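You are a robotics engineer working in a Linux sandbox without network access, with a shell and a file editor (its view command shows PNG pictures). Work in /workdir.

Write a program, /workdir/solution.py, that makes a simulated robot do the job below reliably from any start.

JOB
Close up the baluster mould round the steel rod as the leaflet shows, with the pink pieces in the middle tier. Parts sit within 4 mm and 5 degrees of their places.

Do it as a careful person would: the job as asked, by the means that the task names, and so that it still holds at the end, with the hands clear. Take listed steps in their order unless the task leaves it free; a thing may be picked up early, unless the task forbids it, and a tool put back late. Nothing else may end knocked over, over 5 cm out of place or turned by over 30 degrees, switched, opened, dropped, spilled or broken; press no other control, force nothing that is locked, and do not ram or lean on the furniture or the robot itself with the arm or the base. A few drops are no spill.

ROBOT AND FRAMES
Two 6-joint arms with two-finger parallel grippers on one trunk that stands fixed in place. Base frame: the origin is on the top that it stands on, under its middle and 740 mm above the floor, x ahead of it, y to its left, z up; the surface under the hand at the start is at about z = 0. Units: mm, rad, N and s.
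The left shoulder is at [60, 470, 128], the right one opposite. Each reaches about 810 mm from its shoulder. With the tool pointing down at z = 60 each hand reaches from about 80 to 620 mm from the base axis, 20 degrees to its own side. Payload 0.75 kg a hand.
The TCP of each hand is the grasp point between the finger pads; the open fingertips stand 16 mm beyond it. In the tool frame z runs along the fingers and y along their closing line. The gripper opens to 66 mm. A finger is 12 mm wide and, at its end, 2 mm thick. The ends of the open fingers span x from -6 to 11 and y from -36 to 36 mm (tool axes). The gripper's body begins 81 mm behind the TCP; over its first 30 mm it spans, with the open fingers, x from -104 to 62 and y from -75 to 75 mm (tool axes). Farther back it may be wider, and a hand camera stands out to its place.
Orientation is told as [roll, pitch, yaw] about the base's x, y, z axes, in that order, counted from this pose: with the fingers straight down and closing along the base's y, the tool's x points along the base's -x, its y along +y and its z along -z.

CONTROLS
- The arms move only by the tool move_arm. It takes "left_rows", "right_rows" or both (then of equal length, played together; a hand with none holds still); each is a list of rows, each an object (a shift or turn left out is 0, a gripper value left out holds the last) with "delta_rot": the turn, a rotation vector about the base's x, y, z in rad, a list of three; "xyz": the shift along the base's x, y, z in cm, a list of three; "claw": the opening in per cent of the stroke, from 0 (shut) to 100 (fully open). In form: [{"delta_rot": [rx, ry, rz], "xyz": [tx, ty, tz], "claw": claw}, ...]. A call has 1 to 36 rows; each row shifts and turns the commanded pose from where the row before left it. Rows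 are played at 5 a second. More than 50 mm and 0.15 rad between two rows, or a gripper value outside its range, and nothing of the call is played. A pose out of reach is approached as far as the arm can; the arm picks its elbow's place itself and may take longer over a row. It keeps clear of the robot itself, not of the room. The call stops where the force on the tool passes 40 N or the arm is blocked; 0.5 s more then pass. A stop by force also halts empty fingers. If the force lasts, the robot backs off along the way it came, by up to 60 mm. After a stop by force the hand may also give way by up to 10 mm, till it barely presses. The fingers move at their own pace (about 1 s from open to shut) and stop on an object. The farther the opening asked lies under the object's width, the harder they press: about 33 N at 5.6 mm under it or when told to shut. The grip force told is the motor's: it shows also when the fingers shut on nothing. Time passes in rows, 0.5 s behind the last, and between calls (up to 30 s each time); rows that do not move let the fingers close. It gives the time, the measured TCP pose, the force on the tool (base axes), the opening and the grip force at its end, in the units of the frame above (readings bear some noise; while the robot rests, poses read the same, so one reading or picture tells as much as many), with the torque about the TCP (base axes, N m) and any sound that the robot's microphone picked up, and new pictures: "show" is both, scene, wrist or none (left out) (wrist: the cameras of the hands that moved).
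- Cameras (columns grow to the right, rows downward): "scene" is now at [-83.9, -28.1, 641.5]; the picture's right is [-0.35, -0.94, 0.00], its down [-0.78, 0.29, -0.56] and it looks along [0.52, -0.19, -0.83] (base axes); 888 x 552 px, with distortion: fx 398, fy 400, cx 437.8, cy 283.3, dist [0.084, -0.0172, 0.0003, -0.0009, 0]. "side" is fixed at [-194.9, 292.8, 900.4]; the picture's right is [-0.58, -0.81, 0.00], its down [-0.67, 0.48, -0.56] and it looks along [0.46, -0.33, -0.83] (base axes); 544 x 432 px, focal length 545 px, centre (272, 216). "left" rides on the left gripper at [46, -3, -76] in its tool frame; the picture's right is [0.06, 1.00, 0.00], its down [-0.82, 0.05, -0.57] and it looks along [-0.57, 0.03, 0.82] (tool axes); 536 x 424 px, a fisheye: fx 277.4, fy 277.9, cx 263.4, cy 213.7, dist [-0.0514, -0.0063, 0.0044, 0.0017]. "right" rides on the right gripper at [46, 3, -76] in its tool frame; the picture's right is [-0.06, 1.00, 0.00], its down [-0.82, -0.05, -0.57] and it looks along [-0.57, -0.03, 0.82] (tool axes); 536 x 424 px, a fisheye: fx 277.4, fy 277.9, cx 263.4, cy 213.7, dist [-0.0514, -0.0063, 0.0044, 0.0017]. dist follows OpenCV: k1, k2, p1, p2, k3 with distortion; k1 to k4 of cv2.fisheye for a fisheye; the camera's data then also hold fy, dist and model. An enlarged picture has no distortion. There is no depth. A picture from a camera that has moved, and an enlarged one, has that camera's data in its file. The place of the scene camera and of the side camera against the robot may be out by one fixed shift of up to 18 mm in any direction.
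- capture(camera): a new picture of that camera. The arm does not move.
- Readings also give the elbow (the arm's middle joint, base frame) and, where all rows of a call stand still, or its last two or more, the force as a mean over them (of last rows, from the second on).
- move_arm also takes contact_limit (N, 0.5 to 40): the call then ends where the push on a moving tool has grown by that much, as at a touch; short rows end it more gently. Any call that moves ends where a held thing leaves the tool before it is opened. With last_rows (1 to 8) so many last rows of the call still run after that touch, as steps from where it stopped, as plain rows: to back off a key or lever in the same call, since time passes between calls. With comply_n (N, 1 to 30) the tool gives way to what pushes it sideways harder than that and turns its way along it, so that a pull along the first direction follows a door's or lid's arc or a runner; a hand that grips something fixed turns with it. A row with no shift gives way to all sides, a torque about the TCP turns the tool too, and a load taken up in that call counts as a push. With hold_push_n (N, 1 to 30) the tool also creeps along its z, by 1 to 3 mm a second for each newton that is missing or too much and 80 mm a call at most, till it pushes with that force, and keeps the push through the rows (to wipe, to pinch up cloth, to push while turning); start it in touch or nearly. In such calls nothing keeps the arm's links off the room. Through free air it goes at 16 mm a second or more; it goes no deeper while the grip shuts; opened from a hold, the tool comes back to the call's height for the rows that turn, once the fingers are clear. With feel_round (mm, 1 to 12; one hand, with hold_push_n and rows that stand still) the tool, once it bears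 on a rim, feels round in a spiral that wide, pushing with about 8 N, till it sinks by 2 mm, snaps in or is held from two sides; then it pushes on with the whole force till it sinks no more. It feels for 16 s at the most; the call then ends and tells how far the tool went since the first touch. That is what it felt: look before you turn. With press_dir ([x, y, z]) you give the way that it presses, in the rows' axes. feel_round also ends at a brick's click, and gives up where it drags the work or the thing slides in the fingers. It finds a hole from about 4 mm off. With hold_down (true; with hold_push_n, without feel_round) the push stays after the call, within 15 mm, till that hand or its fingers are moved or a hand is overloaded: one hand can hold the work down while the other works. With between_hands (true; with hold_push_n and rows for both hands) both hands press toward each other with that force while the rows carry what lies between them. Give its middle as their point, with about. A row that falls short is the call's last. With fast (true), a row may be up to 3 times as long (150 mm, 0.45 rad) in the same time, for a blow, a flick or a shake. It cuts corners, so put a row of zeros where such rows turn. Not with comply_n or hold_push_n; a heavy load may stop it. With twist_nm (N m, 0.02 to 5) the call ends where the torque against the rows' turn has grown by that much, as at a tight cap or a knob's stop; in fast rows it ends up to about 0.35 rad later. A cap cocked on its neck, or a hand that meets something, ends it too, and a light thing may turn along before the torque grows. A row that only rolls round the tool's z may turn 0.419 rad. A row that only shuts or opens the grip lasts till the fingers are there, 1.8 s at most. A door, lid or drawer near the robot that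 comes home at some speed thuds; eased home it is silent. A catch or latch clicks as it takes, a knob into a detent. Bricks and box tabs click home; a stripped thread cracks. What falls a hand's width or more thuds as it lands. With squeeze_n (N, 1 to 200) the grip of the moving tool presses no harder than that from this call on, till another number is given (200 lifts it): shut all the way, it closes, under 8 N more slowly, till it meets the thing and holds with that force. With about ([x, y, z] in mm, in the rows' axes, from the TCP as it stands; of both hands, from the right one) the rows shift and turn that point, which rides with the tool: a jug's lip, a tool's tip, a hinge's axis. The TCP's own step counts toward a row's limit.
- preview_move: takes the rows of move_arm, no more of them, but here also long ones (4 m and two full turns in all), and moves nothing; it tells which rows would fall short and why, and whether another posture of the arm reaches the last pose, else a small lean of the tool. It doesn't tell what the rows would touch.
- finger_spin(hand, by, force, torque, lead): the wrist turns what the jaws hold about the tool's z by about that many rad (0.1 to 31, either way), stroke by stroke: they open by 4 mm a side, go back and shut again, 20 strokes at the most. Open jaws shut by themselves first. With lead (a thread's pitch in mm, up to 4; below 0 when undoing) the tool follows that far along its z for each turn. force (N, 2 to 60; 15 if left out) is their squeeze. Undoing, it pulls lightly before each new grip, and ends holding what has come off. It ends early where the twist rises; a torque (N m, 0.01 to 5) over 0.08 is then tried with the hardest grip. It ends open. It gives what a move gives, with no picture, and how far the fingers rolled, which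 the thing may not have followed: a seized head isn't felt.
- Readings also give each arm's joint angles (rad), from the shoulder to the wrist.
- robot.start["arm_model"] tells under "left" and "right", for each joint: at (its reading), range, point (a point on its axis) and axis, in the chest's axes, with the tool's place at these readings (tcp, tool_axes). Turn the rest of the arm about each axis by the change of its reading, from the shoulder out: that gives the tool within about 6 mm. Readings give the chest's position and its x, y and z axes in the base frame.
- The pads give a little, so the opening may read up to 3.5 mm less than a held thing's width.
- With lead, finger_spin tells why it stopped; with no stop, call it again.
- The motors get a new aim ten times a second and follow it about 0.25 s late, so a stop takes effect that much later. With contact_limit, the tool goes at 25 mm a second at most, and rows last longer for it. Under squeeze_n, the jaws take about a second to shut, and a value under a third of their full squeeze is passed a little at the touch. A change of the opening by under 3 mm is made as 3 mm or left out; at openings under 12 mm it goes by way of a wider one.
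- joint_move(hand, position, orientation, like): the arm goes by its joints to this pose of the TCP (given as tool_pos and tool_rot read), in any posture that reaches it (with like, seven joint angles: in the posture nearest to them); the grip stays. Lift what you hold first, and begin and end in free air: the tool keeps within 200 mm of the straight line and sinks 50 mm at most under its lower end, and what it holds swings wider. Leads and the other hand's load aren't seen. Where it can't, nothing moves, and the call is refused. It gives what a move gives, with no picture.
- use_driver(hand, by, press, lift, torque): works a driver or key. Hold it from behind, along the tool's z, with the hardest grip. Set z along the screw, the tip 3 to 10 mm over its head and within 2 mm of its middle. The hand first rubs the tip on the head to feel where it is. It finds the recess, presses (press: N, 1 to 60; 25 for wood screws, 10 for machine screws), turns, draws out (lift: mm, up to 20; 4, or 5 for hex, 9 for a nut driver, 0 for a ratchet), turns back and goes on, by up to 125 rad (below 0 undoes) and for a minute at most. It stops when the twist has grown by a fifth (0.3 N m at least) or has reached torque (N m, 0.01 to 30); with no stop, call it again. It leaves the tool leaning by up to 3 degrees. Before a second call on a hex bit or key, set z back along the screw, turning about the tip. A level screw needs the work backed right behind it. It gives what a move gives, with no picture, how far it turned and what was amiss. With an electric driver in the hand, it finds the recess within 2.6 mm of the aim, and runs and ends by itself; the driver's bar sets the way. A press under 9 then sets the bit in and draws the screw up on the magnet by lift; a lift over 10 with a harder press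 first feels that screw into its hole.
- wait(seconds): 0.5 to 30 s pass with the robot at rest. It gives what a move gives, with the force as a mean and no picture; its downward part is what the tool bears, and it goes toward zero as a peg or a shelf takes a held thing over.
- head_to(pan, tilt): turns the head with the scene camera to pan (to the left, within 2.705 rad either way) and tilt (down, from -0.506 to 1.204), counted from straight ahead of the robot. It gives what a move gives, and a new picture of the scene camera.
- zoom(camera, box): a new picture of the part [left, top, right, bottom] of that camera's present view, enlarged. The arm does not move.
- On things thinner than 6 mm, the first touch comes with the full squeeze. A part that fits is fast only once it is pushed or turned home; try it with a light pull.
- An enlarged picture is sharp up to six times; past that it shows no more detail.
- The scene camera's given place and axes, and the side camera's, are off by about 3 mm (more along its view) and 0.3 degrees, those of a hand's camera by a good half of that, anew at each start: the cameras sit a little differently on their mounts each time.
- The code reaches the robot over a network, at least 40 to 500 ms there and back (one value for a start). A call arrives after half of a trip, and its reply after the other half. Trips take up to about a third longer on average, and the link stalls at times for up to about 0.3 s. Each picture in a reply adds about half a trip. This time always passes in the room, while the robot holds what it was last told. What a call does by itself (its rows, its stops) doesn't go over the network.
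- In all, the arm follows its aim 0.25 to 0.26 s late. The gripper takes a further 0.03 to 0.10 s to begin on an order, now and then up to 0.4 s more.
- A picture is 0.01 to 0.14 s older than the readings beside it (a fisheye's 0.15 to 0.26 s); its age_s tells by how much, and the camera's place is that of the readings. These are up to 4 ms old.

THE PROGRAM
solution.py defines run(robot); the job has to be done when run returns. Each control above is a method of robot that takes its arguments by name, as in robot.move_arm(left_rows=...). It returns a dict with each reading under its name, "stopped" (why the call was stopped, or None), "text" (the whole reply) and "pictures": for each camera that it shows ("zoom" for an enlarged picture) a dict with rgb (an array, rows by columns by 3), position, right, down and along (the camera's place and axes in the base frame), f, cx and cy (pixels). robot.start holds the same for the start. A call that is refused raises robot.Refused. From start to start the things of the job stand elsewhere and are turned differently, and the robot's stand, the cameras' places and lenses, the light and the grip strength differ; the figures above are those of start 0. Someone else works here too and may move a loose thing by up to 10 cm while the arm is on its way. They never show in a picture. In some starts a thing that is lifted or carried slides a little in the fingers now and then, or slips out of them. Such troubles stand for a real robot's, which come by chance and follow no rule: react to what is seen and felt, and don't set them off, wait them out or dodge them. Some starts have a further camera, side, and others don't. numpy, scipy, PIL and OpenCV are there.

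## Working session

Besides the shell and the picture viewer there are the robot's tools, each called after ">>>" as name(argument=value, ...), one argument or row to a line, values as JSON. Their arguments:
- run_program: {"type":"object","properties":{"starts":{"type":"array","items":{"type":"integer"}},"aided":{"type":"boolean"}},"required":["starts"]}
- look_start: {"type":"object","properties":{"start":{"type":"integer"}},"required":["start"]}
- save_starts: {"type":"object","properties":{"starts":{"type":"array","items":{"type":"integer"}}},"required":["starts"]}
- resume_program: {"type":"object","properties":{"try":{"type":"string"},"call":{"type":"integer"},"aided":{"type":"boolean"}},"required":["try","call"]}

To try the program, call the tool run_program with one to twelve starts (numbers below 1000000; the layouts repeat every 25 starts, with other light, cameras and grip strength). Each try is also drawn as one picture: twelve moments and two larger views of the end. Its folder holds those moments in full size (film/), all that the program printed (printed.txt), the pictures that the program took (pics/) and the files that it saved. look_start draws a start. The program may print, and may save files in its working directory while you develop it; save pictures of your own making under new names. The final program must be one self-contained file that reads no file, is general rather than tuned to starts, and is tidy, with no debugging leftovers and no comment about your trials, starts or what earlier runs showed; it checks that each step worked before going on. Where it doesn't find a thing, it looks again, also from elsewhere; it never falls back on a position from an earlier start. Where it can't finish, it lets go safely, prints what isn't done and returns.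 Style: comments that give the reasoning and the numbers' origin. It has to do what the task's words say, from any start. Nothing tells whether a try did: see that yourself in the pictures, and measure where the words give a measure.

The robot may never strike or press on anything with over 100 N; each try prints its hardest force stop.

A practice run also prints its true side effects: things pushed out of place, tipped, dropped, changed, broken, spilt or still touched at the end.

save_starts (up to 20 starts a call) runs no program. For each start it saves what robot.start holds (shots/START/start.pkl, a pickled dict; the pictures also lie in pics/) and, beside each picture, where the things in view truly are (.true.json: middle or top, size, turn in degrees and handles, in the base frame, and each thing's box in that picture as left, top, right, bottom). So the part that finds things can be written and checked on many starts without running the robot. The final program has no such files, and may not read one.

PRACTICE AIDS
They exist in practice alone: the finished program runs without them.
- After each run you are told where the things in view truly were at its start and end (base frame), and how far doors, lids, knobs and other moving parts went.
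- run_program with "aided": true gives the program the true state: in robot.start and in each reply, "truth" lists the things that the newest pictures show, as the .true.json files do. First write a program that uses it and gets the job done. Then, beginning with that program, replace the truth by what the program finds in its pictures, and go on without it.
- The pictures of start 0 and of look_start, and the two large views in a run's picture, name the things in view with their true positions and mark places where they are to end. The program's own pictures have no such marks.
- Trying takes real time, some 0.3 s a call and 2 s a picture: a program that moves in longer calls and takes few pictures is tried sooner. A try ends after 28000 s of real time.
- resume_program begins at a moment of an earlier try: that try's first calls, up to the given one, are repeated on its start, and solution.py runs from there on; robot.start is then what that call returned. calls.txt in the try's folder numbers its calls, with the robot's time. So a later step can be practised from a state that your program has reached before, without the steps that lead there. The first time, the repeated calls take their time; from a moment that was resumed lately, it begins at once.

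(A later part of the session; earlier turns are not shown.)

```bash
cd /workdir; cat dev/g_job.py
```

```text
# ----------------------------------------------------------------------------- the job
# The leaflet's steps: the part, the height of its foot, its turn against the base, and how deep it goes into its fit.
Step = namedtuple("Step", "name shape height turn depth")
STEPS = [Step("rod", ROD, 10, 0, 20),
         Step("far half of tier 1", WHITE, 30, 0, 7), Step("near half of tier 1", WHITE, 30, np.pi, 7),
         Step("lower frame", FRAME, 72, 0, 8),
         Step("far half of tier 2", PINK, 80, 0, 7), Step("near half of tier 2", PINK, 80, np.pi, 7),
         Step("upper frame", FRAME, 122, 0, 8),
         Step("far half of tier 3", WHITE, 130, 0, 7), Step("near half of tier 3", WHITE, 130, np.pi, 7),
         Step("top plate", PLATE, 172, 0, 8), Step("spout", SPOUT, 181.5, 0, 10)]
NAMES = {HOLDER: "rod holder", WHITE: "white half", PINK: "pink half", FRAME: "frame", PLATE: "top plate",
         SPOUT: "spout"}
# How a part can lie, upright first: roll and pitch, and the turn on the table after which it looks the same.
HALF_LIES = [(0, 0, 360), (90, 0, 180), (-90, 0, 180), (0, 90, 360)]
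LIES = {WHITE: HALF_LIES, PINK: HALF_LIES, FRAME: [(0, 0, 180)], PLATE: [(0, 0, 180), (180, 0, 180)],
        SPOUT: [(0, 0, 1), (180, 0, 1), (0, 84, 360)], ROD: [(0, 90, 180)], BASE: [(0, 0, 180)], HOLDER: [(0, 0, 90)]}
ROUND = (ROD, SPOUT)
OVER_ROD = (FRAME, PLATE, SPOUT)
TELLING = 60  # edge points in view that tell whether a part is there: a quarter of the smallest part's
PARKED = np.array([0, -0.15, 1.57, 0, 1.72, 0])  # drawn in, fingers down, outside the scene camera's view of the parts
# A tier's second half goes in tipped back on the rear edge of its foot, which leaves room for a finger between it
# and its mate. At 12 degrees its shoulder just meets the rim. Let go, it rocks forward into its place.
TIPPED = nudged(STILL, np.array([0, -0.8, 0, -np.radians(12), 0, 0]), np.array([0, 38.4, 0]))


def poise(step):
    return TIPPED if step.turn else STILL


def on_table(point, margin):
    return -margin < point[0] < 720 + margin and abs(point[1]) < 720 + margin


def stances(shape, upset):
    """The poses in which a part is sought: only upright ones, unless something may have fallen."""
    return [flat(0, 0, 0, np.radians(angle)) @ (resting(shape, roll, pitch) if roll or pitch else STILL)
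            for roll, pitch, period in LIES[shape][:None if upset else 1]
            for angle in range(0, period, 3 if shape is ROD else 10)]


def rests(T, view, others):
    """Poses of a fallen rod that a view shows on the same line as T: flat, or propped up on another thing."""
    core, angles = lattice((-2.5, -2.5, 0), (2.5, 2.5, 190), 5), np.radians(np.arange(0, 50, 0.7))
    a, b = view.on_level(view.project(apply(T, np.outer((0, 190), UP))), 4)
    level = Rotation.align_vectors([b - a], [T[:3, 2]])[0].as_matrix() @ T[:3, :3]
    for turn in (STILL, end_over_end(ROD)):
        lying = pose((a + b) / 2 - level @ ROD.middle, level) @ turn
        axis = np.cross(lying[:3, 2], view.eye - lying[:3, 3])
        for start in (lying @ pose(UP * along) for along in range(-64, 65, 5)):
            raised = [nudged(start, np.r_[0, 0, 0, angle * axis / norm(axis)], start[:3, 3]) for angle in angles]
            points = np.concatenate([apply(R, core) for R in raised])
            inside = np.any([shape.solid(apply(inv(place), points)) for shape, place in others], 0)
            free = list(~inside.reshape(len(raised), -1).any(1))
            yield from (R @ turn for R, here, below in zip(raised, free, [False] + free) if here and not below)


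def leeway(part, shift, tilt, turn):
    """`spread` for a part: a round one shows no turn while it stands upright, so none is sought."""
    return spread(shift, (tilt, tilt, 0.01 if part.shape in ROUND and abs(part.T[2, 2]) > 0.9 else turn))


def slop(part):
    """How far a part may be from where it was measured or seated. Only the rod can lean in a seat."""
    return leeway(part, (1, 1, 0.3), 1.5 if part.shape is ROD else 0.3, 1)


def corners(shape):
    """The points at a part's foot that have to go into its fit."""
    if shape in ROUND:
        return np.zeros((1, 3))
    return lattice((-46, 0 if shape in (WHITE, PINK) else -40, 0), (46, 40, 0), 999)


def misfit(shape, T, seat):
    """How far a part's corners are from their places: the most sideways, the lowest and the highest above them."""
    off = apply(T, corners(shape)) - apply(seat, corners(shape))
    return radius_of(off).max(), off[:, 2].min(), off[:, 2].max()


def share_of_limits(part, seat):
    """How much of the job's 4 mm and 5 degrees a part in its seat uses up; 1 is all."""
    turn = np.degrees(wrap(yaw_of(part.T) - yaw_of(seat), np.pi)) * (part.shape not in ROUND)
    return max(radius_of(part.middle - apply(seat, part.shape.middle)) / 4, abs(turn) / 5)


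def needed(shape, support):
    """The support that bears a part out. Grey on grey, the rod may show only one of its two sides."""
    return 0.4 if shape is ROD else support


def doubt(held, before):
    """What a slide in the hand costs a fit: the rim of the rod's hole looks like its foot, one side like the other."""
    slide = apply(held @ inv(before), 10 * UP) - 10 * UP
    return 0.002 * norm(slide) + 0.04 * max(abs(slide[1]) - 2.5, 0)


def merit_of(fits):
    weights = np.sqrt([fit.count for fit in fits])
    return weights @ [fit.support for fit in fits] / max(1 + weights.sum(), 12)


class Job:
    def __init__(self, robot):
        self.head = Head(robot)
        self.arms = [Arm(robot, "left"), Arm(robot, "right")]
        self.others, self.loose, self.stack = [], [], []
        self.plan = None
        self.mishaps = (Setback, robot.Refused)

    @property
    def things(self):
        return self.others + self.loose + self.stack

    @property
    def steps_left(self):
        return STEPS[max(len(self.stack) - 1, 0):]

    def besides(self, part):
        return [thing for thing in self.things if thing is not part]

    def seat(self, step):
        return self.stack[0].T @ flat(0, 0, step.height, step.turn)

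    # ------------------------------------------------------------------------- finding
    def find(self, camera, shape, count, upset=False, sigma=spread((6, 6, 0.6), (0.3, 0.3, 6)), within=on_table):
        """Up to `count` new parts of a kind in the head's or an arm's last picture, each borne out once enlarged."""
        def apart(T, poses):
            return all(norm(apply(T, shape.middle) - apply(other, shape.middle)) > 45 for other in poses)

        # A fallen part looks much alike from several sides, so more guesses are tried, and a better fit is asked.
        tries, angle, enough = (count + 29, 0.3, 0.8) if upset else (count + 7, 0.6, 0.7)
        known, hidden = [thing.T for thing in self.things if thing.shape is shape], bodies(self.things)
        covering = bodies(thing for thing in self.things if thing.shape is shape or thing in self.stack)
        sure, fits, tried = [], [], []
        for _, T in sightings(camera.last, shape, stances(shape, upset), within, covering):
            if not apart(T, known + sure + [old for old in tried if norm(between(T, old)[3:]) < angle]):
                continue
            tried.append(T)
            close = camera.close((shape, T))
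            fit = search(close, shape, T, sigma, hidden)[0]
            if upset and 0.3 < fit.support < enough:  # it may lean on another thing
                askew = search(close, shape, fit.T, spread(4, 5), hidden)[0]
                fit = askew if askew.good(max(fit.support + 0.1, 0.75)) else fit
            if fit.count >= TELLING:
                fits.append(fit)
            if fit.count >= 2 * TELLING and fit.good(enough):  # half hidden, a wrong pose may fit nearly as well
                sure.append(fit.T)
            if len(sure) == count or len(tried) == tries:
                break
        found = []
        for fit in sorted(fits, key=lambda fit: -fit.support):
            if fit.good(needed(shape, 0.62)) and apart(fit.T, known + found):
                found.append(fit.T)
        return found[:count]

    def outlooks(self):
        """The head with a new wide picture: as usual, then turned to either side and toward the robot's own foot."""
        pan, tilt = self.head.home
        for angles in ((pan, tilt), (pan + 0.5, tilt), (pan - 0.5, tilt), (pan, 1.2)):
            self.head.wide(angles)
            yield self.head

    def survey(self):
        """Find the base, which is screwed down level and so tells the scene camera's error, then all the rest."""
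        for arm in self.arms:  # up first: the hands start only a little above the rod
            arm.sweep([arm.q + [0, -0.2, 0.08, 0, 0.1, 0], np.r_[arm.q[0], PARKED[1:]], PARKED])
        for camera in self.outlooks():
            found = self.find(camera, BASE, 1, sigma=spread(10, (1, 1, 6)))
            if found:
                break
        else:
            raise Setback("the base isn't found")
        T = found[0]
        self.head.settle(flat(T[0, 3], T[1, 3], 0, yaw_of(T)) @ inv(T))
        self.stack.append(Part("base", BASE, flat(T[0, 3], T[1, 3], 0, wrap(yaw_of(T), np.pi) % -np.pi)))
        leans = [flat(0, 0, 0, np.radians(angle)) @ pose(rotation=rot([-0.47, 0, 0])) for angle in range(-120, -59, 5)]
        self.others += [Part("leaflet", LEAFLET, T) for _, T in sightings(self.head.last, LEAFLET, leans, on_table)[:1]]
        self.take_stock(False)

    def missing(self, shape):
        needed = 1 if shape is HOLDER else sum(step.shape is shape for step in self.steps_left)
        return max(needed - sum(thing.shape is shape for thing in self.others + self.loose), 0)

    def close_up(self, part):
        """An enlarged picture of a part, and what may hide it there."""
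        self.head.face(part)
        hidden = bodies(self.besides(part)) + [body for arm in self.arms for body in arm.bodies()]
        return self.head.close((part.shape, part.T)), hidden

    def is_held(self, part):
        return any(part is arm.load for arm in self.arms)

    def still_there(self, part):
        """Whether an enlarged picture bears out a part's pose. A hidden part is trusted till a hand misses it."""
        if self.is_held(part):
            return True
        view, hidden = self.close_up(part)
        fit = polish(view, part.shape, part.T, slop(part), hidden)
        return fit.good(needed(part.shape, 0.55)) or (fit.count < TELLING and not part.missed)

    def trace(self, part):
        """A part let go or lost above the table may be home, or askew in its seat. If not, it is sought anew."""
        step = self.steps_left[0]
        if part.shape is step.shape:
            part.T = self.seat(step)
            view, hidden = self.close_up(part)
            home = polish(view, part.shape, part.T, slop(part), hidden)
            askew = search(view, part.shape, part.T, leeway(part, 4, 4, 4), hidden)[0]
            if home.good(max(askew.support - 0.04, 0.62)):
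                part.T = home.T
                return self.seated(part)
            if askew.good(0.7):
                part.T = askew.T
                return
        self.loose.remove(part)

    def seated(self, part):
        self.loose.remove(part)
        self.stack.append(part)

    def fallen_rod(self, camera):
        """The rod on the table, if this camera shows it."""
        def in_the_open(point, margin):  # the foot of the base, of the leaflet or of the wall would pass for a rod
            return on_table(point, margin) and point[0] < back + margin and room.gaps(point[None])[0] > 10 - margin

        room, hidden, found = Room(self.things), bodies(self.things), []
        back = 50 + min([thing.T[0, 3] for thing in self.others if thing.shape is LEAFLET], default=620)
        for T in self.find(camera, ROD, 6, True, within=in_the_open):
            # A rod fits much better where it is than a length further on, whereas a streak in the table runs on.
            close = camera.close((ROD, T @ pose(UP * -100)), (ROD, T @ pose(UP * 100)))
            beyond = max(polish(close, ROD, T @ pose(UP * z), spread(1, 0.7), hidden).support for z in (-195, 195))
            close = camera.close((ROD, T @ pose(UP * -40)), (ROD, T @ pose(UP * 40)))
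            fits = [polish(close, ROD, R, spread(1.5, 0.7), hidden) for R in rests(T, close, hidden)]
            found += [(fit.support * min(fit.count / 200, 1) ** 0.3 - beyond, fit.T) for fit in fits]
        worth, T = max(found, key=first, default=(0, None))
        return [Part("rod", ROD, T)] if worth > 0.3 else []

    def find_rod(self, upset):
        """The rod stands in its holder, 6 mm up, unless that is seen empty and the rod is found on the table."""
        rods = [Part("rod", ROD, thing.T @ pose((0, 0, 6))) for thing in self.others if thing.shape is HOLDER]
        if upset and not any(map(self.still_there, rods)):
            return next(filter(None, map(self.fallen_rod, self.outlooks())), rods)
        return rods

    def gather(self, camera, upset):
        """Add the missing things that this camera shows. Tells whether none is missing any more."""
        for shape, name in NAMES.items():
            if self.missing(shape):
                found = [Part(name, shape, T) for T in self.find(camera, shape, self.missing(shape), upset)]
                (self.others if shape is HOLDER else self.loose).extend(found)
        return not any(map(self.missing, NAMES))

    def peer_behind(self, arm, upset):
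        """`gather` with a hand's camera, from above and beside the patch of table that the stack hides from the head.

        The fingers stay 30 mm above the rod, and lean so that the patch shows beyond their tips.
        """
        top = self.stack[-1]
        self.head.face(top)
        patch = self.head.last.on_level(self.head.last.project(top.middle), 0)[0]
        toward = arm.chain.shoulder - patch
        hand = pose(patch, rot(UP * np.arctan2(toward[1], toward[0]))) @ leaning((150, 0, 230), 25, False)
        if not arm.load and strain(arm, [hand])[0] < np.inf:
            with suppress(Setback):
                self.travel(arm, arm.joints(hand))
                self.sight_loose(arm, top, True, spread(0, 0))  # the stack tells where the hand truly is
                self.gather(arm, upset)
            self.park(arm)

    def take_stock(self, upset):
        """With the arms parked: keep the things that are still in their places, and look for the rest."""
        astray = [part for part in self.loose if part.bottom > 9 and not self.is_held(part)]
        self.others = [thing for thing in self.others if thing.shape is LEAFLET or self.still_there(thing)]
        self.loose = [part for part in self.loose if part in astray or self.still_there(part)]
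        while len(self.stack) > 1 and not self.still_there(self.stack[-1]):
            astray.insert(0, self.stack.pop())
            self.loose.append(astray[0])
        for part in astray:
            self.trace(part)
        top, step = self.stack[-1], STEPS[len(self.stack) - 2]
< truncated lines 281-470 >
...Hand(arm.opening).finger_points())
            if not arm.load and Room(self.things).gaps(fingers).min() < 15:
                with suppress(Setback):  # out of reach that way, the hand leaves upward
                    arm.draw_back()
            self.park(arm)
        self.take_stock(upset)

    # ------------------------------------------------------------------------- deciding
    def fittings(self, parts, step, things):
        return plans(self.arms, parts, HANDLING[step.shape], self.seat(step) @ poise(step), step, things,
                     self.head.last.eye, self.stack[-1:] if step.turn else ())

    def free_spots(self, part):
        """Places within the arms' easy reach that have room for a part; those on its way to the base first."""
        spots = np.array([(x, y, 0) for x in range(170, 500, 80) for y in range(-360, 361, 80)], float)
        spare = Room(self.besides(part)).gaps(spots + 10 * UP) - part.shape.reach
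        detour = radius_of(spots - part.middle) + radius_of(spots - self.stack[0].middle)
        return [spots[k] for k in np.argsort(detour - 4 * spare.clip(None, 60)) if spare[k] > 15]

    def moves(self, part, way, place):
        return plans(self.arms, [part], way, place @ way.rest, None, self.things, self.head.last.eye, [part])

    def shiftings(self, part, way, spot, step):
        """Plans to set a part down on a spot, such that it can be taken from there to its seat."""
        found = []
        for place in (pose(spot) @ heading for heading in turns(8)):
            moves = self.moves(part, way, place)
            landed = Part(part.name, part.shape, place @ (way.rest if way.lands is None else way.lands))
            onward = [plan.cost for plan in self.fittings([landed], step, self.besides(part))] if moves else []
            found += [plan._replace(cost=plan.cost + min(onward)) for plan in moves if onward]
        return found

    def options(self, step):
        """Lists of plans: straight to the seat, or by way of a free spot if a part lies awkwardly or has fallen."""
        parts = [part for part in self.loose if part.shape is step.shape]
        if not parts:
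            raise Setback(f"the {step.name} isn't found")
        place = apply(self.seat(step), step.shape.middle)
        parts = [part for part in parts if norm(part.middle - place) < 45] or parts  # one that hangs in the seat first
        yield self.fittings(parts, step, self.things)
        for part in parts:
            spots = self.free_spots(part)[:5]
            for spot in spots:
                for ways in (HANDLING, TURNING):
                    if step.shape in ways:
                        yield self.shiftings(part, ways[step.shape], spot, step)
            if step.shape in TURNING and all(radius_of(spot - part.middle) > 30 for spot in spots):
                # Too hemmed in to be turned: it is first lifted out as it lies.
                way = TURNING[step.shape]._replace(rest=shifted(part.T, -part.middle * [1, 1, 0]))
                for spot in spots:
                    yield [plan for heading in turns(8) for plan in self.moves(part, way, pose(spot) @ heading)]
        for part in parts:
            yield from self.clearings(part)

    def clearings(self, part):
        """Lists of plans that move a neighbour out of the way, nearest first. A finger needs up to 35 mm of room."""
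        def gap(other):
            return Room([part]).gaps(apply(other.T, other.shape.points)).min()

        for other in sorted((other for other in self.loose if other is not part and gap(other) < 35), key=gap):
            later = next(step for step in self.steps_left + STEPS if step.shape is other.shape)
            spots = [spot for spot in self.free_spots(other) if radius_of(spot - part.middle) > 170]
            for spot in spots[:3]:
                yield self.shiftings(other, HANDLING[other.shape], spot, later)

    def rehearse(self, plan):
        """How many of a plan's two legs, to the part and on into its seat, are clear and within the arm's reach."""
        arm, way, legs = plan.arm, plan.way, 0
        taken, put = plan.start @ plan.grasp, plan.seat @ plan.turn @ plan.grasp
        poses = (taken @ pose((0, 0, -STANDOFF)), taken @ pose((0, 0, 6)), shifted(taken, UP * way.lift),
                 arriving(put, plan.seat, plan.entry), shifted(put, -6 * UP))
        standoff, grasp, lifted, entry, seated = map(arm.joints, poses)
        with suppress(Setback):
            there = route(arm, arm.q, standoff, Room(self.things), hand_points(way.gap)) + [grasp, lifted]
            legs = int(arm.can_follow(there))
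            if legs:
                loaded = hand_points(way.width[1], plan.part.shape, inv(plan.grasp))
                onward = route(arm, lifted, entry, Room(self.besides(plan.part)), loaded)
                legs += arm.can_follow(there + onward + [seated])
        return legs

    def choose(self, step, failed):
        """The cheapest plan that can be done. One that is like a failed one costs more."""
        def cost(plan):
            return plan.cost + 0.6 * sum(old.arm is plan.arm and norm(between(old.grasp, plan.grasp)[3:]) < 0.5
                                         for old in failed)

        def hopeful(plan):
            return not any(arm is plan.arm and np.allclose(hand, plan.start @ plan.grasp) for arm, hand in barred)

        barred = []  # many plans share a grasp; one that can't be reached mustn't crowd out the rest
        for options in self.options(step):
            for plan in islice(filter(hopeful, sorted(options, key=cost)), 20):
                legs = self.rehearse(plan)
                if legs == 2:
                    return plan
                if legs == 0:
                    barred.append((plan.arm, plan.start @ plan.grasp))
        raise Setback(f"no arm can take the {step.name}")

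    def attempt(self, failed):
        """The next step of the leaflet. After two setbacks with one grip the part is taken anew."""
        step, plan = self.steps_left[0], self.plan
        patience = 5 if step.shape is ROD else 2  # the rod is hard to put down
        if plan and plan.arm.load and (sum(old is plan for old in failed) >= patience or plan.step not in (step, None)):
            self.put_away(plan)
            self.regroup(True)
        if not (plan and plan.arm.load):
            plan = self.plan = self.choose(step, [old for old in failed if old])
            for arm in self.arms:
                if arm is not plan.arm:
                    self.park(arm)
            self.pick(plan)
        if plan.step:
            Fitting(self, plan).carry_out()
        else:
            self.set_down(plan.arm, plan.seat @ plan.turn)
            self.regroup(True)
        self.plan = None

    def build(self):
        """Step by step, with a fresh look at everything after a setback, when a part has been moved, and at the end."""
        failed = []
        for _ in range(4 * len(STEPS)):
            try:
                if failed or not self.steps_left or not all(map(self.still_there, self.loose)):
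                    self.regroup(bool(failed))
                if not self.steps_left:
                    return
                self.attempt(failed)
                failed = []
            except self.mishaps as why:
                print("setback:", why)
                failed.append(self.plan)
                if len(failed) == 8:
                    return

    def wind_up(self):
        """Leave nothing in the fingers, and the hands clear."""
        for arm in self.arms:
            if arm.load:
                with suppress(*self.mishaps):
                    self.put_away(self.plan)
            with suppress(*self.mishaps):
                if arm.load:
                    arm.sink()
                    arm.let_go()
                    arm.draw_back()
                self.park(arm)


class Fitting:
    """Bringing a held part into its seat on the stack."""

    def __init__(self, job, plan):
        step = self.step = plan.step
        self.job, self.plan = job, plan
        self.arm, self.part, self.shape = plan.arm, plan.part, step.shape
        self.turn = poise(step) @ plan.turn
        built = list(zip(job.stack[2:], STEPS[1:]))
        level = max([done.height for _, done in built if done.height < step.height], default=0)
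        self.under = [part for part, done in built if done.height == level]
        self.near = self.under + [part for part, done in built if done.height == step.height]
        self.marks = [part for part in job.stack[::-1] if part.shape in (BASE, FRAME) and part not in self.near]

    def seat(self):
        """The seat on the parts below as they really lie: every fit has 1 mm of play each way."""
        base = self.job.stack[0].T
        below = [part.T for part in self.under] or [base]
        x, y, _ = np.mean([T[:3, 3] for T in below], 0)
        yaw = yaw_of(base) + np.mean([wrap(yaw_of(T) - yaw_of(base), np.pi) for T in below]) * (self.shape not in ROUND)
        return flat(x, y, self.step.height, yaw + self.step.turn)

    def hand(self, seat, shift):
        """The hand's pose that has the part at this shift from a seat."""
        return seat @ pose(shift) @ self.turn @ inv(self.arm.held)

    def foot(self):
        return apply(self.arm.held, corners(self.shape).mean(0))

    def misfit(self):
        return misfit(self.shape, self.arm.true @ self.arm.held, self.seat() @ self.turn)

    def look(self, rough=False):
        self.job.sight_held(self.arm, rough, self.near, self.marks)

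    def hover(self):
        """Get the part just above its rim, near enough for the chamfers and the sway to catch it."""
        above = (0, 2 * (self.shape in (WHITE, PINK)), self.step.depth + 6)  # a half stays shy of its mate
        for _ in range(4):
            self.arm.move(self.hand(self.seat(), above), 1.8, pace=12, point=self.foot())
            self.look()
            if self.arm.miss(self.hand(self.seat(), above), self.foot())[0] < 3:
                break

    def lower(self, sway):
        """Work the part down. The chamfers are too rough to steer it, but act as a ratchet while it circles.

        Each round aims only 4.5 mm below where the part is, which presses with some 3 N: more would twist it in
        the fingers and make the soft arm skid.
        """
        arm, depth, bias, stalls = self.arm, self.step.depth, np.zeros(3), 0
        while stalls < 2:
            _, low, high = self.misfit()
            height = (low + high) / 2
            inside = height < depth - 3.5
            seat = blend(self.seat(), self.job.seat(self.step), 0.5 * inside)
            level = -2.5 if inside else min(height - 4.5, depth - 2)
            arm.wriggle(self.hand(seat, bias + UP * level), sway * (0.6 if inside else 1), self.foot())
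            there = apply(inv(seat) @ arm.true, self.foot()) - apply(self.turn, corners(self.shape).mean(0))
            if inside:
                return
            bias = np.clip(bias - 0.5 * there * [1, 1, 0], -2, 2)
            stalls += there[2] > height - 1

    def is_in(self):
        """All corners are well past the chamfers, so that the part would slide home by itself."""
        tilt = tilt_of(inv(self.seat() @ self.turn) @ self.part.T)
        return self.misfit()[2] < max(3.5, self.step.depth - 10) and tilt < 3.5

    def true_up(self):
        """Draw the seated part square over the base: the play of the fits adds up, tier by tier, past the limits."""
        for _ in range(3):
            if share_of_limits(self.part, self.job.seat(self.step)) > 0.3:  # the cameras tell it to about 1 mm
                self.arm.move(self.hand(self.job.seat(self.step), UP * max(self.misfit()[1], 1)), 0.8, tries=1)
                self.look()

    def look_after(self):
        """Measure the part once it is let go. The rod may lean by 2 degrees against any side of its hole."""
        seat = self.part.T = self.seat() @ self.plan.turn
        play, leans = leeway(self.part, 1.3, 2, 1.2), [0]
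        if self.shape is ROD:
            play, leans = leeway(self.part, (0.5, 0.5, 0.2), 0.4, 0), np.radians([0, -2, 2])
        guesses = [nudged(STILL, np.array([0, 0, 0, a, b, 0]), seat[:3, 3]) for a in leans for b in leans]
        self.job.sight_loose(self.arm, self.part, False, play, (self.near + self.marks)[:3], guesses)

    def stand_rod(self):
        """Set the rod up till it stays upright: leaning into a corner of its hole, its middle would be over 4 mm off.

        On its 5.4 mm foot it tips at 1.6 degrees, so the least jolt from the fingers can topple it.
        """
        for _ in range(10):
            if not self.arm.load:
                self.arm.move(self.part.T @ self.plan.grasp, 1.5, pace=10)
                self.arm.take(self.plan)
                self.look()
            self.true_up()
            self.arm.let_go(20, softly=True)
            self.look_after()
            if tilt_of(self.part.T) < 0.8:  # twice what the cameras are off by
                return

    def is_home(self):
        self.look_after()
        sideways, _, high = misfit(self.shape, self.part.T, self.seat() @ self.plan.turn)
        return sideways < 5 and high < 2.5 and tilt_of(self.part.T) < 3.5  # outside its fit it would lie 6 mm too high

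    def carry_out(self):
        """Arrive, then lower the part with a sway that grows from 2 to 4 mm, from a fresh hover every second try."""
        job, arm, part = self.job, self.arm, self.part
        job.head.face(job.stack[0])
        job.travel(arm, arm.joints(self.hand(self.seat(), self.plan.entry)))
        self.look(rough=True)
        if arm.miss(self.hand(self.seat(), self.plan.entry), self.foot())[0] > (4 if part.shape in OVER_ROD else 12):
            arm.move(self.hand(self.seat(), self.plan.entry), 3, point=self.foot(), tries=2)
        for attempt in range(8):
            if attempt % 2 == 0:
                self.hover()
            self.lower((1.5 if part.shape is ROD else 2) * (1 + 0.15 * attempt))
            self.look()
            if self.is_in():
                break
        else:
            self.hover()
            arm.move(self.hand(self.seat(), self.plan.entry), 8, pace=10, tries=1)
            raise Setback("it doesn't go into its seat")
        if part.shape is ROD:
            self.stand_rod()
        else:
            if part.shape in OVER_ROD:
                self.true_up()
            arm.let_go(5 if self.step.turn else 9)  # a finger stands between a near half and its mate
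        arm.draw_back()
        if not self.is_home():
            raise Setback("it doesn't lie in its seat")
        job.seated(part)


def run(robot):
    job = Job(robot)
    try:
        job.survey()
        job.build()
    except job.mishaps as why:
        print("stopped:", why)
    job.wind_up()
    if job.steps_left:
        print("not done:", ", ".join(step.name for step in job.steps_left))
    else:
        print("the mould is closed")
```

```bash
cd /workdir; sed -n 270,475p dev/g_job.py
```

```text
    def take_stock(self, upset):
        """With the arms parked: keep the things that are still in their places, and look for the rest."""
        astray = [part for part in self.loose if part.bottom > 9 and not self.is_held(part)]
        self.others = [thing for thing in self.others if thing.shape is LEAFLET or self.still_there(thing)]
        self.loose = [part for part in self.loose if part in astray or self.still_there(part)]
        while len(self.stack) > 1 and not self.still_there(self.stack[-1]):
            astray.insert(0, self.stack.pop())
            self.loose.append(astray[0])
        for part in astray:
            self.trace(part)
        top, step = self.stack[-1], STEPS[len(self.stack) - 2]
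        if top in astray and top.shape not in (WHITE, PINK) and share_of_limits(top, self.seat(step)) > 0.8:
            self.loose.append(self.stack.pop())  # it has dropped into its seat untrued, and is fitted anew
        if not any(self.gather(camera, upset) for camera in self.outlooks()):
            for arm in self.arms:
                if any(map(self.missing, NAMES)):
                    self.peer_behind(arm, upset)
        if self.missing(ROD):
            self.loose += self.find_rod(upset)

    # ------------------------------------------------------------------------- measuring
    def settle(self, arm, wrist, scene, free, marks, of_part=STILL, of_hand=STILL):
        """Fit some parts and the hand to both cameras at once, after a first move of the first part and the hand.

        `free` maps each part to its leeway. The scene camera sees these parts in the room; the hand's camera sees
        them, and the `marks`, from the hand. Returns the merit, the first part's own merit, the poses and the hand.
        """
        part = next(iter(free))
        hand, view = of_hand @ arm.true, wrist.moved(of_hand)
        poses = {thing: of_part @ thing.T if thing is part else thing.T for thing in self.things}
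        sights = []
        for thing in [*free, *marks]:
            around = [(other.shape, T) for other, T in poses.items() if other is not thing]
            signs = [int(thing is other) for other in free]
            sights.append((view, thing.shape, poses[thing], around + [(Hand(arm.opening, ()), hand)], signs + [-1]))
            if thing in free:
                sights.append((scene, thing.shape, poses[thing], around + arm.bodies(hand, arm.opening), signs + [0]))
        sigma = np.concatenate([*free.values(), spread(3, 1)])  # the hand's error changes that much on a short move
        moves, fits = refine(sights, apply(poses[part], part.shape.middle), sigma)
        found = {thing: move @ poses[thing] for thing, move in zip(free, moves)}
        own = merit_of(fits[:2])
        if part.missed:  # yet it was there once the arm had gone, so the arm may hide it from the scene camera
            own = max(own, merit_of(fits[:1]))
        return merit_of(fits), own, found, moves[-1] @ hand

    def hand_moves(self, arm, wrist, mark, sigma):
        """Moves of the hand that would explain where its camera sees a mark."""
        hidden = bodies(self.besides(mark)) + [(Hand(arm.opening, ()), arm.true)]
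        return [mark.T @ inv(fit.T) for fit in search(wrist, mark.shape, mark.T, sigma, hidden, arm.true[:3, 3])]

    def sight_loose(self, arm, part, rough, play=None, marks=None, guesses=(STILL,)):
        """Measure a part that isn't held, and the hand against it and its neighbours.

        After a long way (`rough`) the hand may be 20 mm and 6 degrees from its reading, so it is first searched for.
        """
        wrist, scene = arm.look(), self.head.close((part.shape, part.T))
        if marks is None:
            marks = [thing for thing in self.besides(part) if thing.shape not in (ROD, LEAFLET)]
            marks = sorted(marks, key=lambda thing: norm(thing.middle - part.middle))[:2]
        fallen = part.shape is ROD and abs(part.T[2, 2]) < 0.9
        if play is None and part.shape is ROD:
            play = spread(2, 1) if fallen else leeway(part, 0.5, 0.7, 1)
        elif play is None:
            play = leeway(part, (1, 1, 0.3), 0.1, 1)
        free = {part: play}
        best = max((self.settle(arm, wrist, scene, free, marks, guess) for guess in guesses), key=first)
        if rough or best[1] < 0.75:
            hidden = bodies(self.besides(part)) + arm.bodies()
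            moved = search(scene, part.shape, part.T, 3 * play, hidden)[0].T @ inv(part.T)
            moves = [STILL]
            for mark in [part, *marks[:1]]:
                moves += self.hand_moves(arm, wrist, mark, spread(9, 2.5) if rough else spread(4, 1.2))[:2]
            for move in moves:
                best = max(best, self.settle(arm, wrist, scene, free, marks, moved, move),
                           self.settle(arm, wrist, scene, free, marks, STILL, move), key=first)
            if fallen and rough:  # one camera alone hardly tells how steeply it is propped
                views = scene, wrist.moved(best[3] @ inv(arm.true))
                T = max(rests(part.T, scene, bodies(self.besides(part))),
                        key=lambda T: sum(polish(view, ROD, T, play, hidden).support for view in views))
                trial = self.settle(arm, wrist, scene, free, marks, T @ inv(part.T), best[3] @ inv(arm.true))
                best = max(best, trial, key=first)
        _, merit, found, hand = best
        if merit < needed(part.shape, 0.58):
            part.missed = True
            raise Setback(f"the {part.name} isn't where it should be")
        part.T = found[part]
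        arm.is_at(hand)

    def slides(self, arm, wrist, rough):
        """The likeliest poses of the held part in the hand, by the hand's camera alone.

        Between the pads a part can slide along the tool's x and z and turn about its y, but hardly otherwise.
        The rod can also run a long way down through them, which only its two ends show.
        """
        def worth(fit):
            return fit.support - doubt(fit.T, arm.held)

        part, view, play = arm.load, wrist.moved(inv(arm.true)), spread((5, 1, 5), (2, 7, 2))
        hidden = [] if rough else [(shape, inv(arm.true) @ T) for shape, T in bodies(self.besides(part))]
        hidden.append((Hand(arm.opening, ()), STILL))
        runs = -np.sign(part.T[2, 2]) * np.arange(0, 81 if part.shape is ROD else 1, 16)
        fits = [max(search(view, part.shape, arm.held @ pose(UP * run), play, hidden, 10 * UP), key=worth)
                for run in runs]
        fits.sort(key=worth, reverse=True)
        return [fit.T for fit in fits[:2] if worth(fit) > worth(fits[0]) - 0.05]

    def sight_held(self, arm, rough, near=(), marks=()):
        """Measure the part in the fingers, in the room and in the hand, together with the `near` parts of the stack."""
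        def worth(trial):
            merit, _, found, hand = trial
            return merit - doubt(inv(hand) @ found[part], arm.held)

        wrist, part, shape = arm.look(), arm.load, arm.load.shape
        scene = self.head.close(*bodies([part] if rough else [part, *near]))
        free = {part: leeway(part, 3, 3, 3), **{thing: leeway(thing, (0.7, 0.7, 0.2), 0.3, 0.6) for thing in near}}
        best = self.settle(arm, wrist, scene, free, marks)
        if rough or shape is ROD or min(best[:2]) < 0.75:
            slides = self.slides(arm, wrist, rough)
            sigma = spread(7, 2) if rough else spread(2.5, 0.8)
            hidden = bodies(self.besides(part)) + arm.bodies()
            by_marks = [self.hand_moves(arm, wrist, mark, sigma)[0] for mark in [*near, *marks][:1]]
            far = abs(between(arm.held, slides[0]) / spread(2, 2)).max() > 1
            for T in [arm.true @ slid for slid in slides] + [part.T] * int(far):
                for move in [STILL, search(scene, shape, T, sigma, hidden)[0].T @ inv(T), *by_marks]:
                    trial = self.settle(arm, wrist, scene, free, marks, move @ T @ inv(part.T), move)
                    best = max(best, trial, key=worth)
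        _, merit, found, hand = best
        if merit < needed(shape, 0.5):
            raise Setback(f"the {part.name} isn't seen in the fingers")
        for thing, T in found.items():
            thing.T = T
        arm.held = inv(hand) @ part.T
        arm.is_at(hand)

    # ------------------------------------------------------------------------- moving
    def travel(self, arm, goal, gap=None):
        points = hand_points(max(arm.opening, gap or 0), arm.load and arm.load.shape, arm.held)
        arm.sweep(route(arm, arm.q, goal, Room(self.besides(arm.load)), points), gap)

    def park(self, arm):
        if abs(arm.q - PARKED).max() > 0.15:
            self.travel(arm, PARKED)

    def pick(self, plan):
        """Close in on a part in three stages, with a look before each; then lift it and see how it sits."""
        arm, part, way = plan.arm, plan.part, plan.way
        part.T = plan.start
        self.head.face(part)
        self.travel(arm, arm.joints(part.T @ plan.grasp @ pose((0, 0, -STANDOFF))), way.gap)
        self.sight_loose(arm, part, True)
        poised = plan.grasp @ pose((0, 0, -32))
        for _ in range(3):
            arm.move(part.T @ poised, 2.5, tries=2)
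            self.sight_loose(arm, part, False)
            if arm.miss(part.T @ poised)[0] < 6:  # the open fingers have 7 mm or more to spare on each side
                break
        arm.move(part.T @ plan.grasp, 1.5, pace=10)
        self.sight_loose(arm, part, False)
        if arm.miss(part.T @ plan.grasp)[0] > 1.8:
            arm.move(part.T @ plan.grasp, 1.3)
        if arm.miss(part.T @ plan.grasp)[0] > 10:  # the pads, 12 mm wide, would only catch an edge
            raise Setback(f"the fingers don't get round the {part.name}")
        arm.take(plan)
        clear = part.bottom + way.lift
        for _ in range(3):  # further, if it slides down in the fingers meanwhile
            arm.move(shifted(arm.true, UP * (clear - part.bottom)), 6, pace=8)
            self.sight_held(arm, False)
            if part.bottom > clear - 18:
                return

    def set_down(self, arm, T):
        """Stand the held part on the table at this pose; by the readings alone if the cameras don't make it out."""
        self.travel(arm, arm.joints(shifted(T, UP * HANDLING[arm.load.shape].lift) @ inv(arm.held)))
        self.head.face(arm.load)
        with suppress(Setback):  # a stop means that it has touched down early
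            for height, pace in ((8, 10), (-3, 3)):  # in the end the soft arm presses it down lightly
                with suppress(Setback):
                    self.sight_held(arm, height > 0)
                if arm.load:
                    arm.follow(arm.line(shifted(T, UP * height) @ inv(arm.held), pace), learn=height > 0)
        if arm.load:
            arm.let_go()
            arm.draw_back()

    def put_away(self, plan):
        """Put a held part back, or on a free spot. The rod goes back in its holder only if it can't be laid flat."""
        arm, part, back = plan.arm, plan.part, plan.start
        room, eye = Room(self.besides(part)), self.head.last.eye
        spots = [pose(spot) @ heading @ plan.way.rest for spot in self.free_spots(part) for heading in turns(8)]
        for place in [back] * (part.shape is not ROD) + spots:
            for _, turn, _, _ in ways_to_put(arm, part.shape, plan.way, inv(arm.held), place, None, room, eye):
                return self.set_down(arm, place @ turn)
        for holder in self.others:
            if holder.shape is HOLDER and part.shape is ROD and abs(back[2, 2]) > 0.9:
                back = shifted(back, (holder.middle - apply(back, ROD.middle)) * [1, 1, 0])
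        self.set_down(arm, back)

    def regroup(self, upset):
        """Get both hands out of the way, with whatever they hold, and see how things stand."""
        for arm in self.arms:
            fingers = apply(arm.true, Hand(arm.opening).finger_points())
            if not arm.load and Room(self.things).gaps(fingers).min() < 15:
                with suppress(Setback):  # out of reach that way, the hand leaves upward
                    arm.draw_back()
            self.park(arm)
        self.take_stock(upset)
```

```bash
cd /workdir; ls runs/053_start254/pics | grep png | sed -n 1,400p | tr '\n' ' ' | cut -c1-6000; cat /tmp/m.py
```

```text
000_left.png 000_right.png 000_scene.png 000_side.png 004_scene.png 005_zoom.png 006_scene.png 007_zoom.png 008_zoom.png 009_zoom.png 010_zoom.png 012_zoom.png 013_zoom.png 014_zoom.png 015_zoom.png 016_zoom.png 018_zoom.png 019_zoom.png 020_zoom.png 021_zoom.png 022_zoom.png 024_zoom.png 025_zoom.png 026_zoom.png 027_zoom.png 028_zoom.png 029_zoom.png 030_zoom.png 032_zoom.png 033_zoom.png 034_zoom.png 040_left.png 041_zoom.png 045_left.png 046_zoom.png 050_left.png 051_zoom.png 055_left.png 056_zoom.png 060_left.png 061_zoom.png 065_left.png 066_zoom.png 072_left.png 074_zoom.png 078_left.png 080_zoom.png 084_left.png 085_zoom.png 089_left.png 090_zoom.png 095_left.png 096_zoom.png 1000_zoom.png 1001_zoom.png 1002_zoom.png 1003_zoom.png 1004_zoom.png 1005_zoom.png 1006_zoom.png 1007_zoom.png 1008_zoom.png 1009_zoom.png 100_left.png 1010_zoom.png 1011_zoom.png 1012_zoom.png 1013_zoom.png 1014_zoom.png 1015_zoom.png 1016_zoom.png 1017_zoom.png 1018_zoom.png 1019_zoom.png 101_zoom.png 1020_zoom.png 1021_zoom.png 1022_zoom.png 1023_zoom.png 1024_zoom.png 1025_zoom.png 1026_zoom.png 1027_zoom.png 1028_zoom.png 1029_zoom.png 1030_zoom.png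 1031_zoom.png 1032_zoom.png 1033_zoom.png 1034_zoom.png 1035_zoom.png 1036_zoom.png 1037_zoom.png 1038_zoom.png 1039_zoom.png 103_left.png 1040_zoom.png 1041_zoom.png 1042_zoom.png 1043_zoom.png 1044_scene.png 1046_left.png 1047_zoom.png 1050_right.png 1051_zoom.png 1053_zoom.png 1054_zoom.png 1055_zoom.png 1056_zoom.png 1057_zoom.png 1058_zoom.png 1059_zoom.png 105_zoom.png 1060_scene.png 1061_zoom.png 1062_zoom.png 1063_zoom.png 1064_zoom.png 1065_zoom.png 1066_zoom.png 1067_zoom.png 1068_zoom.png 1069_zoom.png 1070_zoom.png 1071_zoom.png 1072_zoom.png 1073_zoom.png 1074_zoom.png 1075_zoom.png 1076_zoom.png 1077_zoom.png 1078_zoom.png 1079_zoom.png 1080_zoom.png 1081_zoom.png 1082_zoom.png 1083_zoom.png 1084_zoom.png 1085_zoom.png 1086_zoom.png 1087_zoom.png 1088_zoom.png 1089_zoom.png 1090_zoom.png 1091_zoom.png 1092_zoom.png 1093_zoom.png 1094_zoom.png 1095_zoom.png 1096_zoom.png 1097_zoom.png 1098_zoom.png 1099_zoom.png 109_left.png 1100_zoom.png 1101_zoom.png 1102_zoom.png 1103_zoom.png 1104_zoom.png 1105_zoom.png 1106_zoom.png 1107_zoom.png 1108_zoom.png 1109_zoom.png 1110_zoom.png 1111_zoom.png 1112_zoom.png 1113_scene.png 1114_zoom.png 1115_zoom.png 1116_zoom.png 1117_zoom.png 1118_zoom.png 1119_zoom.png 111_zoom.png 1120_zoom.png 1121_zoom.png 1122_zoom.png 1123_zoom.png 1124_zoom.png 1125_zoom.png 1126_zoom.png 1127_zoom.png 1128_zoom.png 1129_zoom.png 1130_zoom.png 1131_zoom.png 1132_zoom.png 1133_zoom.png 1134_zoom.png 1135_zoom.png 1136_zoom.png 1137_zoom.png 1138_zoom.png 1139_zoom.png 113_left.png 1140_zoom.png 1141_zoom.png 1142_zoom.png 1143_zoom.png 1144_zoom.png 1145_zoom.png 1146_zoom.png 1147_zoom.png 1148_zoom.png 1149_zoom.png 114_zoom.png 1150_zoom.png 1151_zoom.png 1152_zoom.png 1153_zoom.png 1154_zoom.png 1155_zoom.png 1156_zoom.png 1157_zoom.png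 1158_zoom.png 1159_zoom.png 115_zoom.png 1160_zoom.png 1161_zoom.png 1162_zoom.png 1163_zoom.png 1164_zoom.png 1165_scene.png 1166_zoom.png 1167_zoom.png 1168_zoom.png 1169_zoom.png 116_zoom.png 1170_zoom.png 1171_zoom.png 1172_zoom.png 1173_zoom.png 1174_zoom.png 1175_zoom.png 1176_zoom.png 1177_zoom.png 1178_zoom.png 1179_zoom.png 117_zoom.png 1180_zoom.png 1181_zoom.png 1182_zoom.png 1183_zoom.png 1184_zoom.png 1185_zoom.png 1186_zoom.png 1187_zoom.png 1188_zoom.png 1189_zoom.png 1190_zoom.png 1191_zoom.png 1192_zoom.png 1193_zoom.png 1194_zoom.png 1195_zoom.png 1196_zoom.png 1197_zoom.png 1198_zoom.png 1199_zoom.png 119_zoom.png 1200_zoom.png 1201_zoom.png 1202_zoom.png 1203_zoom.png 1204_zoom.png 1205_zoom.png 1206_zoom.png 1207_zoom.png 1208_zoom.png 1209_zoom.png 120_zoom.png 1210_zoom.png 1211_zoom.png 1212_zoom.png 1213_zoom.png 1214_zoom.png 1215_zoom.png 1216_zoom.png 1217_scene.png 1218_zoom.png 1219_zoom.png 121_zoom.png 1220_zoom.png 1221_zoom.png 1222_zoom.png 1223_zoom.png 1224_zoom.png 1225_zoom.png 1226_zoom.png 1227_zoom.png 1228_zoom.png 1229_zoom.png 122_zoom.png 1230_zoom.png 1231_zoom.png 1232_zoom.png 1233_zoom.png 1234_zoom.png 1235_zoom.png 1236_zoom.png 1237_zoom.png 1238_zoom.png 1239_zoom.png 123_zoom.png 1240_zoom.png 1241_zoom.png 1242_zoom.png 1243_zoom.png 1244_zoom.png 1245_zoom.png 1246_zoom.png 1247_zoom.png 1248_zoom.png 1249_zoom.png 124_zoom.png 1250_zoom.png 1251_zoom.png 1252_zoom.png 1253_zoom.png 1254_zoom.png 1255_zoom.png 1256_zoom.png 1257_zoom.png 1258_zoom.png 1259_zoom.png 125_zoom.png 1260_zoom.png 1261_zoom.png 1262_zoom.png 1263_zoom.png 1264_zoom.png 1265_zoom.png 1266_zoom.png 1267_zoom.png 1268_zoom.png 1269_zoom.png 1270_scene.png 1272_left.png 1273_zoom.png 1276_right.png 1277_zoom.png 1279_zoom.png 1280_scene.png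 1281_zoom.png 1282_zoom.png 1283_zoom.png 1284_zoom.png 1285_zoom.png 1286_zoom.png 1287_zoom.png 1288_scene.png 1289_zoom.png 1290_zoom.png 1291_zoom.png 1292_zoom.png 1293_zoom.png 1294_zoom.png 1295_zoom.png 1296_zoom.png 1297_zoom.png 1298_zoom.png 1299_zoom.png 1300_zoom.png 1301_zoom.png 1302_zoom.png 1303_zoom.png 1304_zoom.png 1305_zoom.png 1306_zoom.png 1307_zoom.png 1308_zoom.png 1309_zoom.png 1310_zoom.png 1311_zoom.png 1312_zoom.png 1313_zoom.png 1314_zoom.png 1315_zoom.png 1316_zoom.png 1317_zoom.png 1318_zoom.png 1319_zoom.png 131_left.png 1320_zoom.png 1321_zoom.png 1322_zoom.png 1323_zoom.png 1324_zoom.png 1325_zoom.png 1326_zoom.png 1327_zoom.png 1328_zoom.png 1329_zoom.png 132_zoom.png 1330_zoom.png 1331_zoom.png 1332_zoom.png 1333_zoom.png 1334_zoom.png 
exec(open('/workdir/dev/tools.py').read())
import os
run=sys.argv[1]; ims=[]
for n in sys.argv[2:]:
    f=glob.glob(f'{run}/pics/{int(n):03d}_*.png')[0]
    im=np.array(Image.open(f).convert('RGB')); im=(255*(im/255.)**0.75).astype(np.uint8)
    im=cv2.resize(im,None,fx=424/im.shape[0],fy=424/im.shape[0],interpolation=cv2.INTER_AREA)
    cv2.putText(im,os.path.basename(f),(4,16),0,0.55,(255,255,0)); ims.append(im)
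sheet(ims,'/workdir/v/a.png',cols=2)
```

```bash
cd /workdir; ls runs/053_start254/pics | grep png | sort -n | awk -F_ '$1>=430 && $1<=600' | tr '\n' ' '; python3 /tmp/m.py runs/053_start254 510 511 521 522 529 530 534 535 539 540
```

```text
430_left.png 431_zoom.png 435_left.png 436_zoom.png 439_left.png 440_zoom.png 443_left.png 444_zoom.png 447_left.png 448_zoom.png 453_left.png 454_zoom.png 458_left.png 459_zoom.png 460_zoom.png 462_zoom.png 463_zoom.png 467_left.png 468_zoom.png 470_left.png 471_zoom.png 473_left.png 474_zoom.png 477_left.png 478_zoom.png 480_left.png 481_zoom.png 486_left.png 487_zoom.png 491_left.png 492_zoom.png 496_left.png 497_zoom.png 501_left.png 502_zoom.png 503_zoom.png 504_zoom.png 510_right.png 511_zoom.png 513_right.png 514_zoom.png 517_right.png 518_zoom.png 521_right.png 522_zoom.png 524_right.png 525_zoom.png 529_right.png 530_zoom.png 534_right.png 535_zoom.png 539_right.png 540_zoom.png 541_zoom.png 546_left.png 547_zoom.png 550_left.png 551_zoom.png 554_left.png 555_zoom.png 560_left.png 561_zoom.png 568_left.png 569_zoom.png 571_left.png 572_zoom.png 576_left.png 577_zoom.png 581_left.png 583_zoom.png 587_left.png 588_zoom.png 590_zoom.png 591_zoom.png 592_zoom.png 593_zoom.png 594_zoom.png 595_scene.png 596_zoom.png 597_zoom.png 598_scene.png 599_scene.png 600_scene.png 
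```

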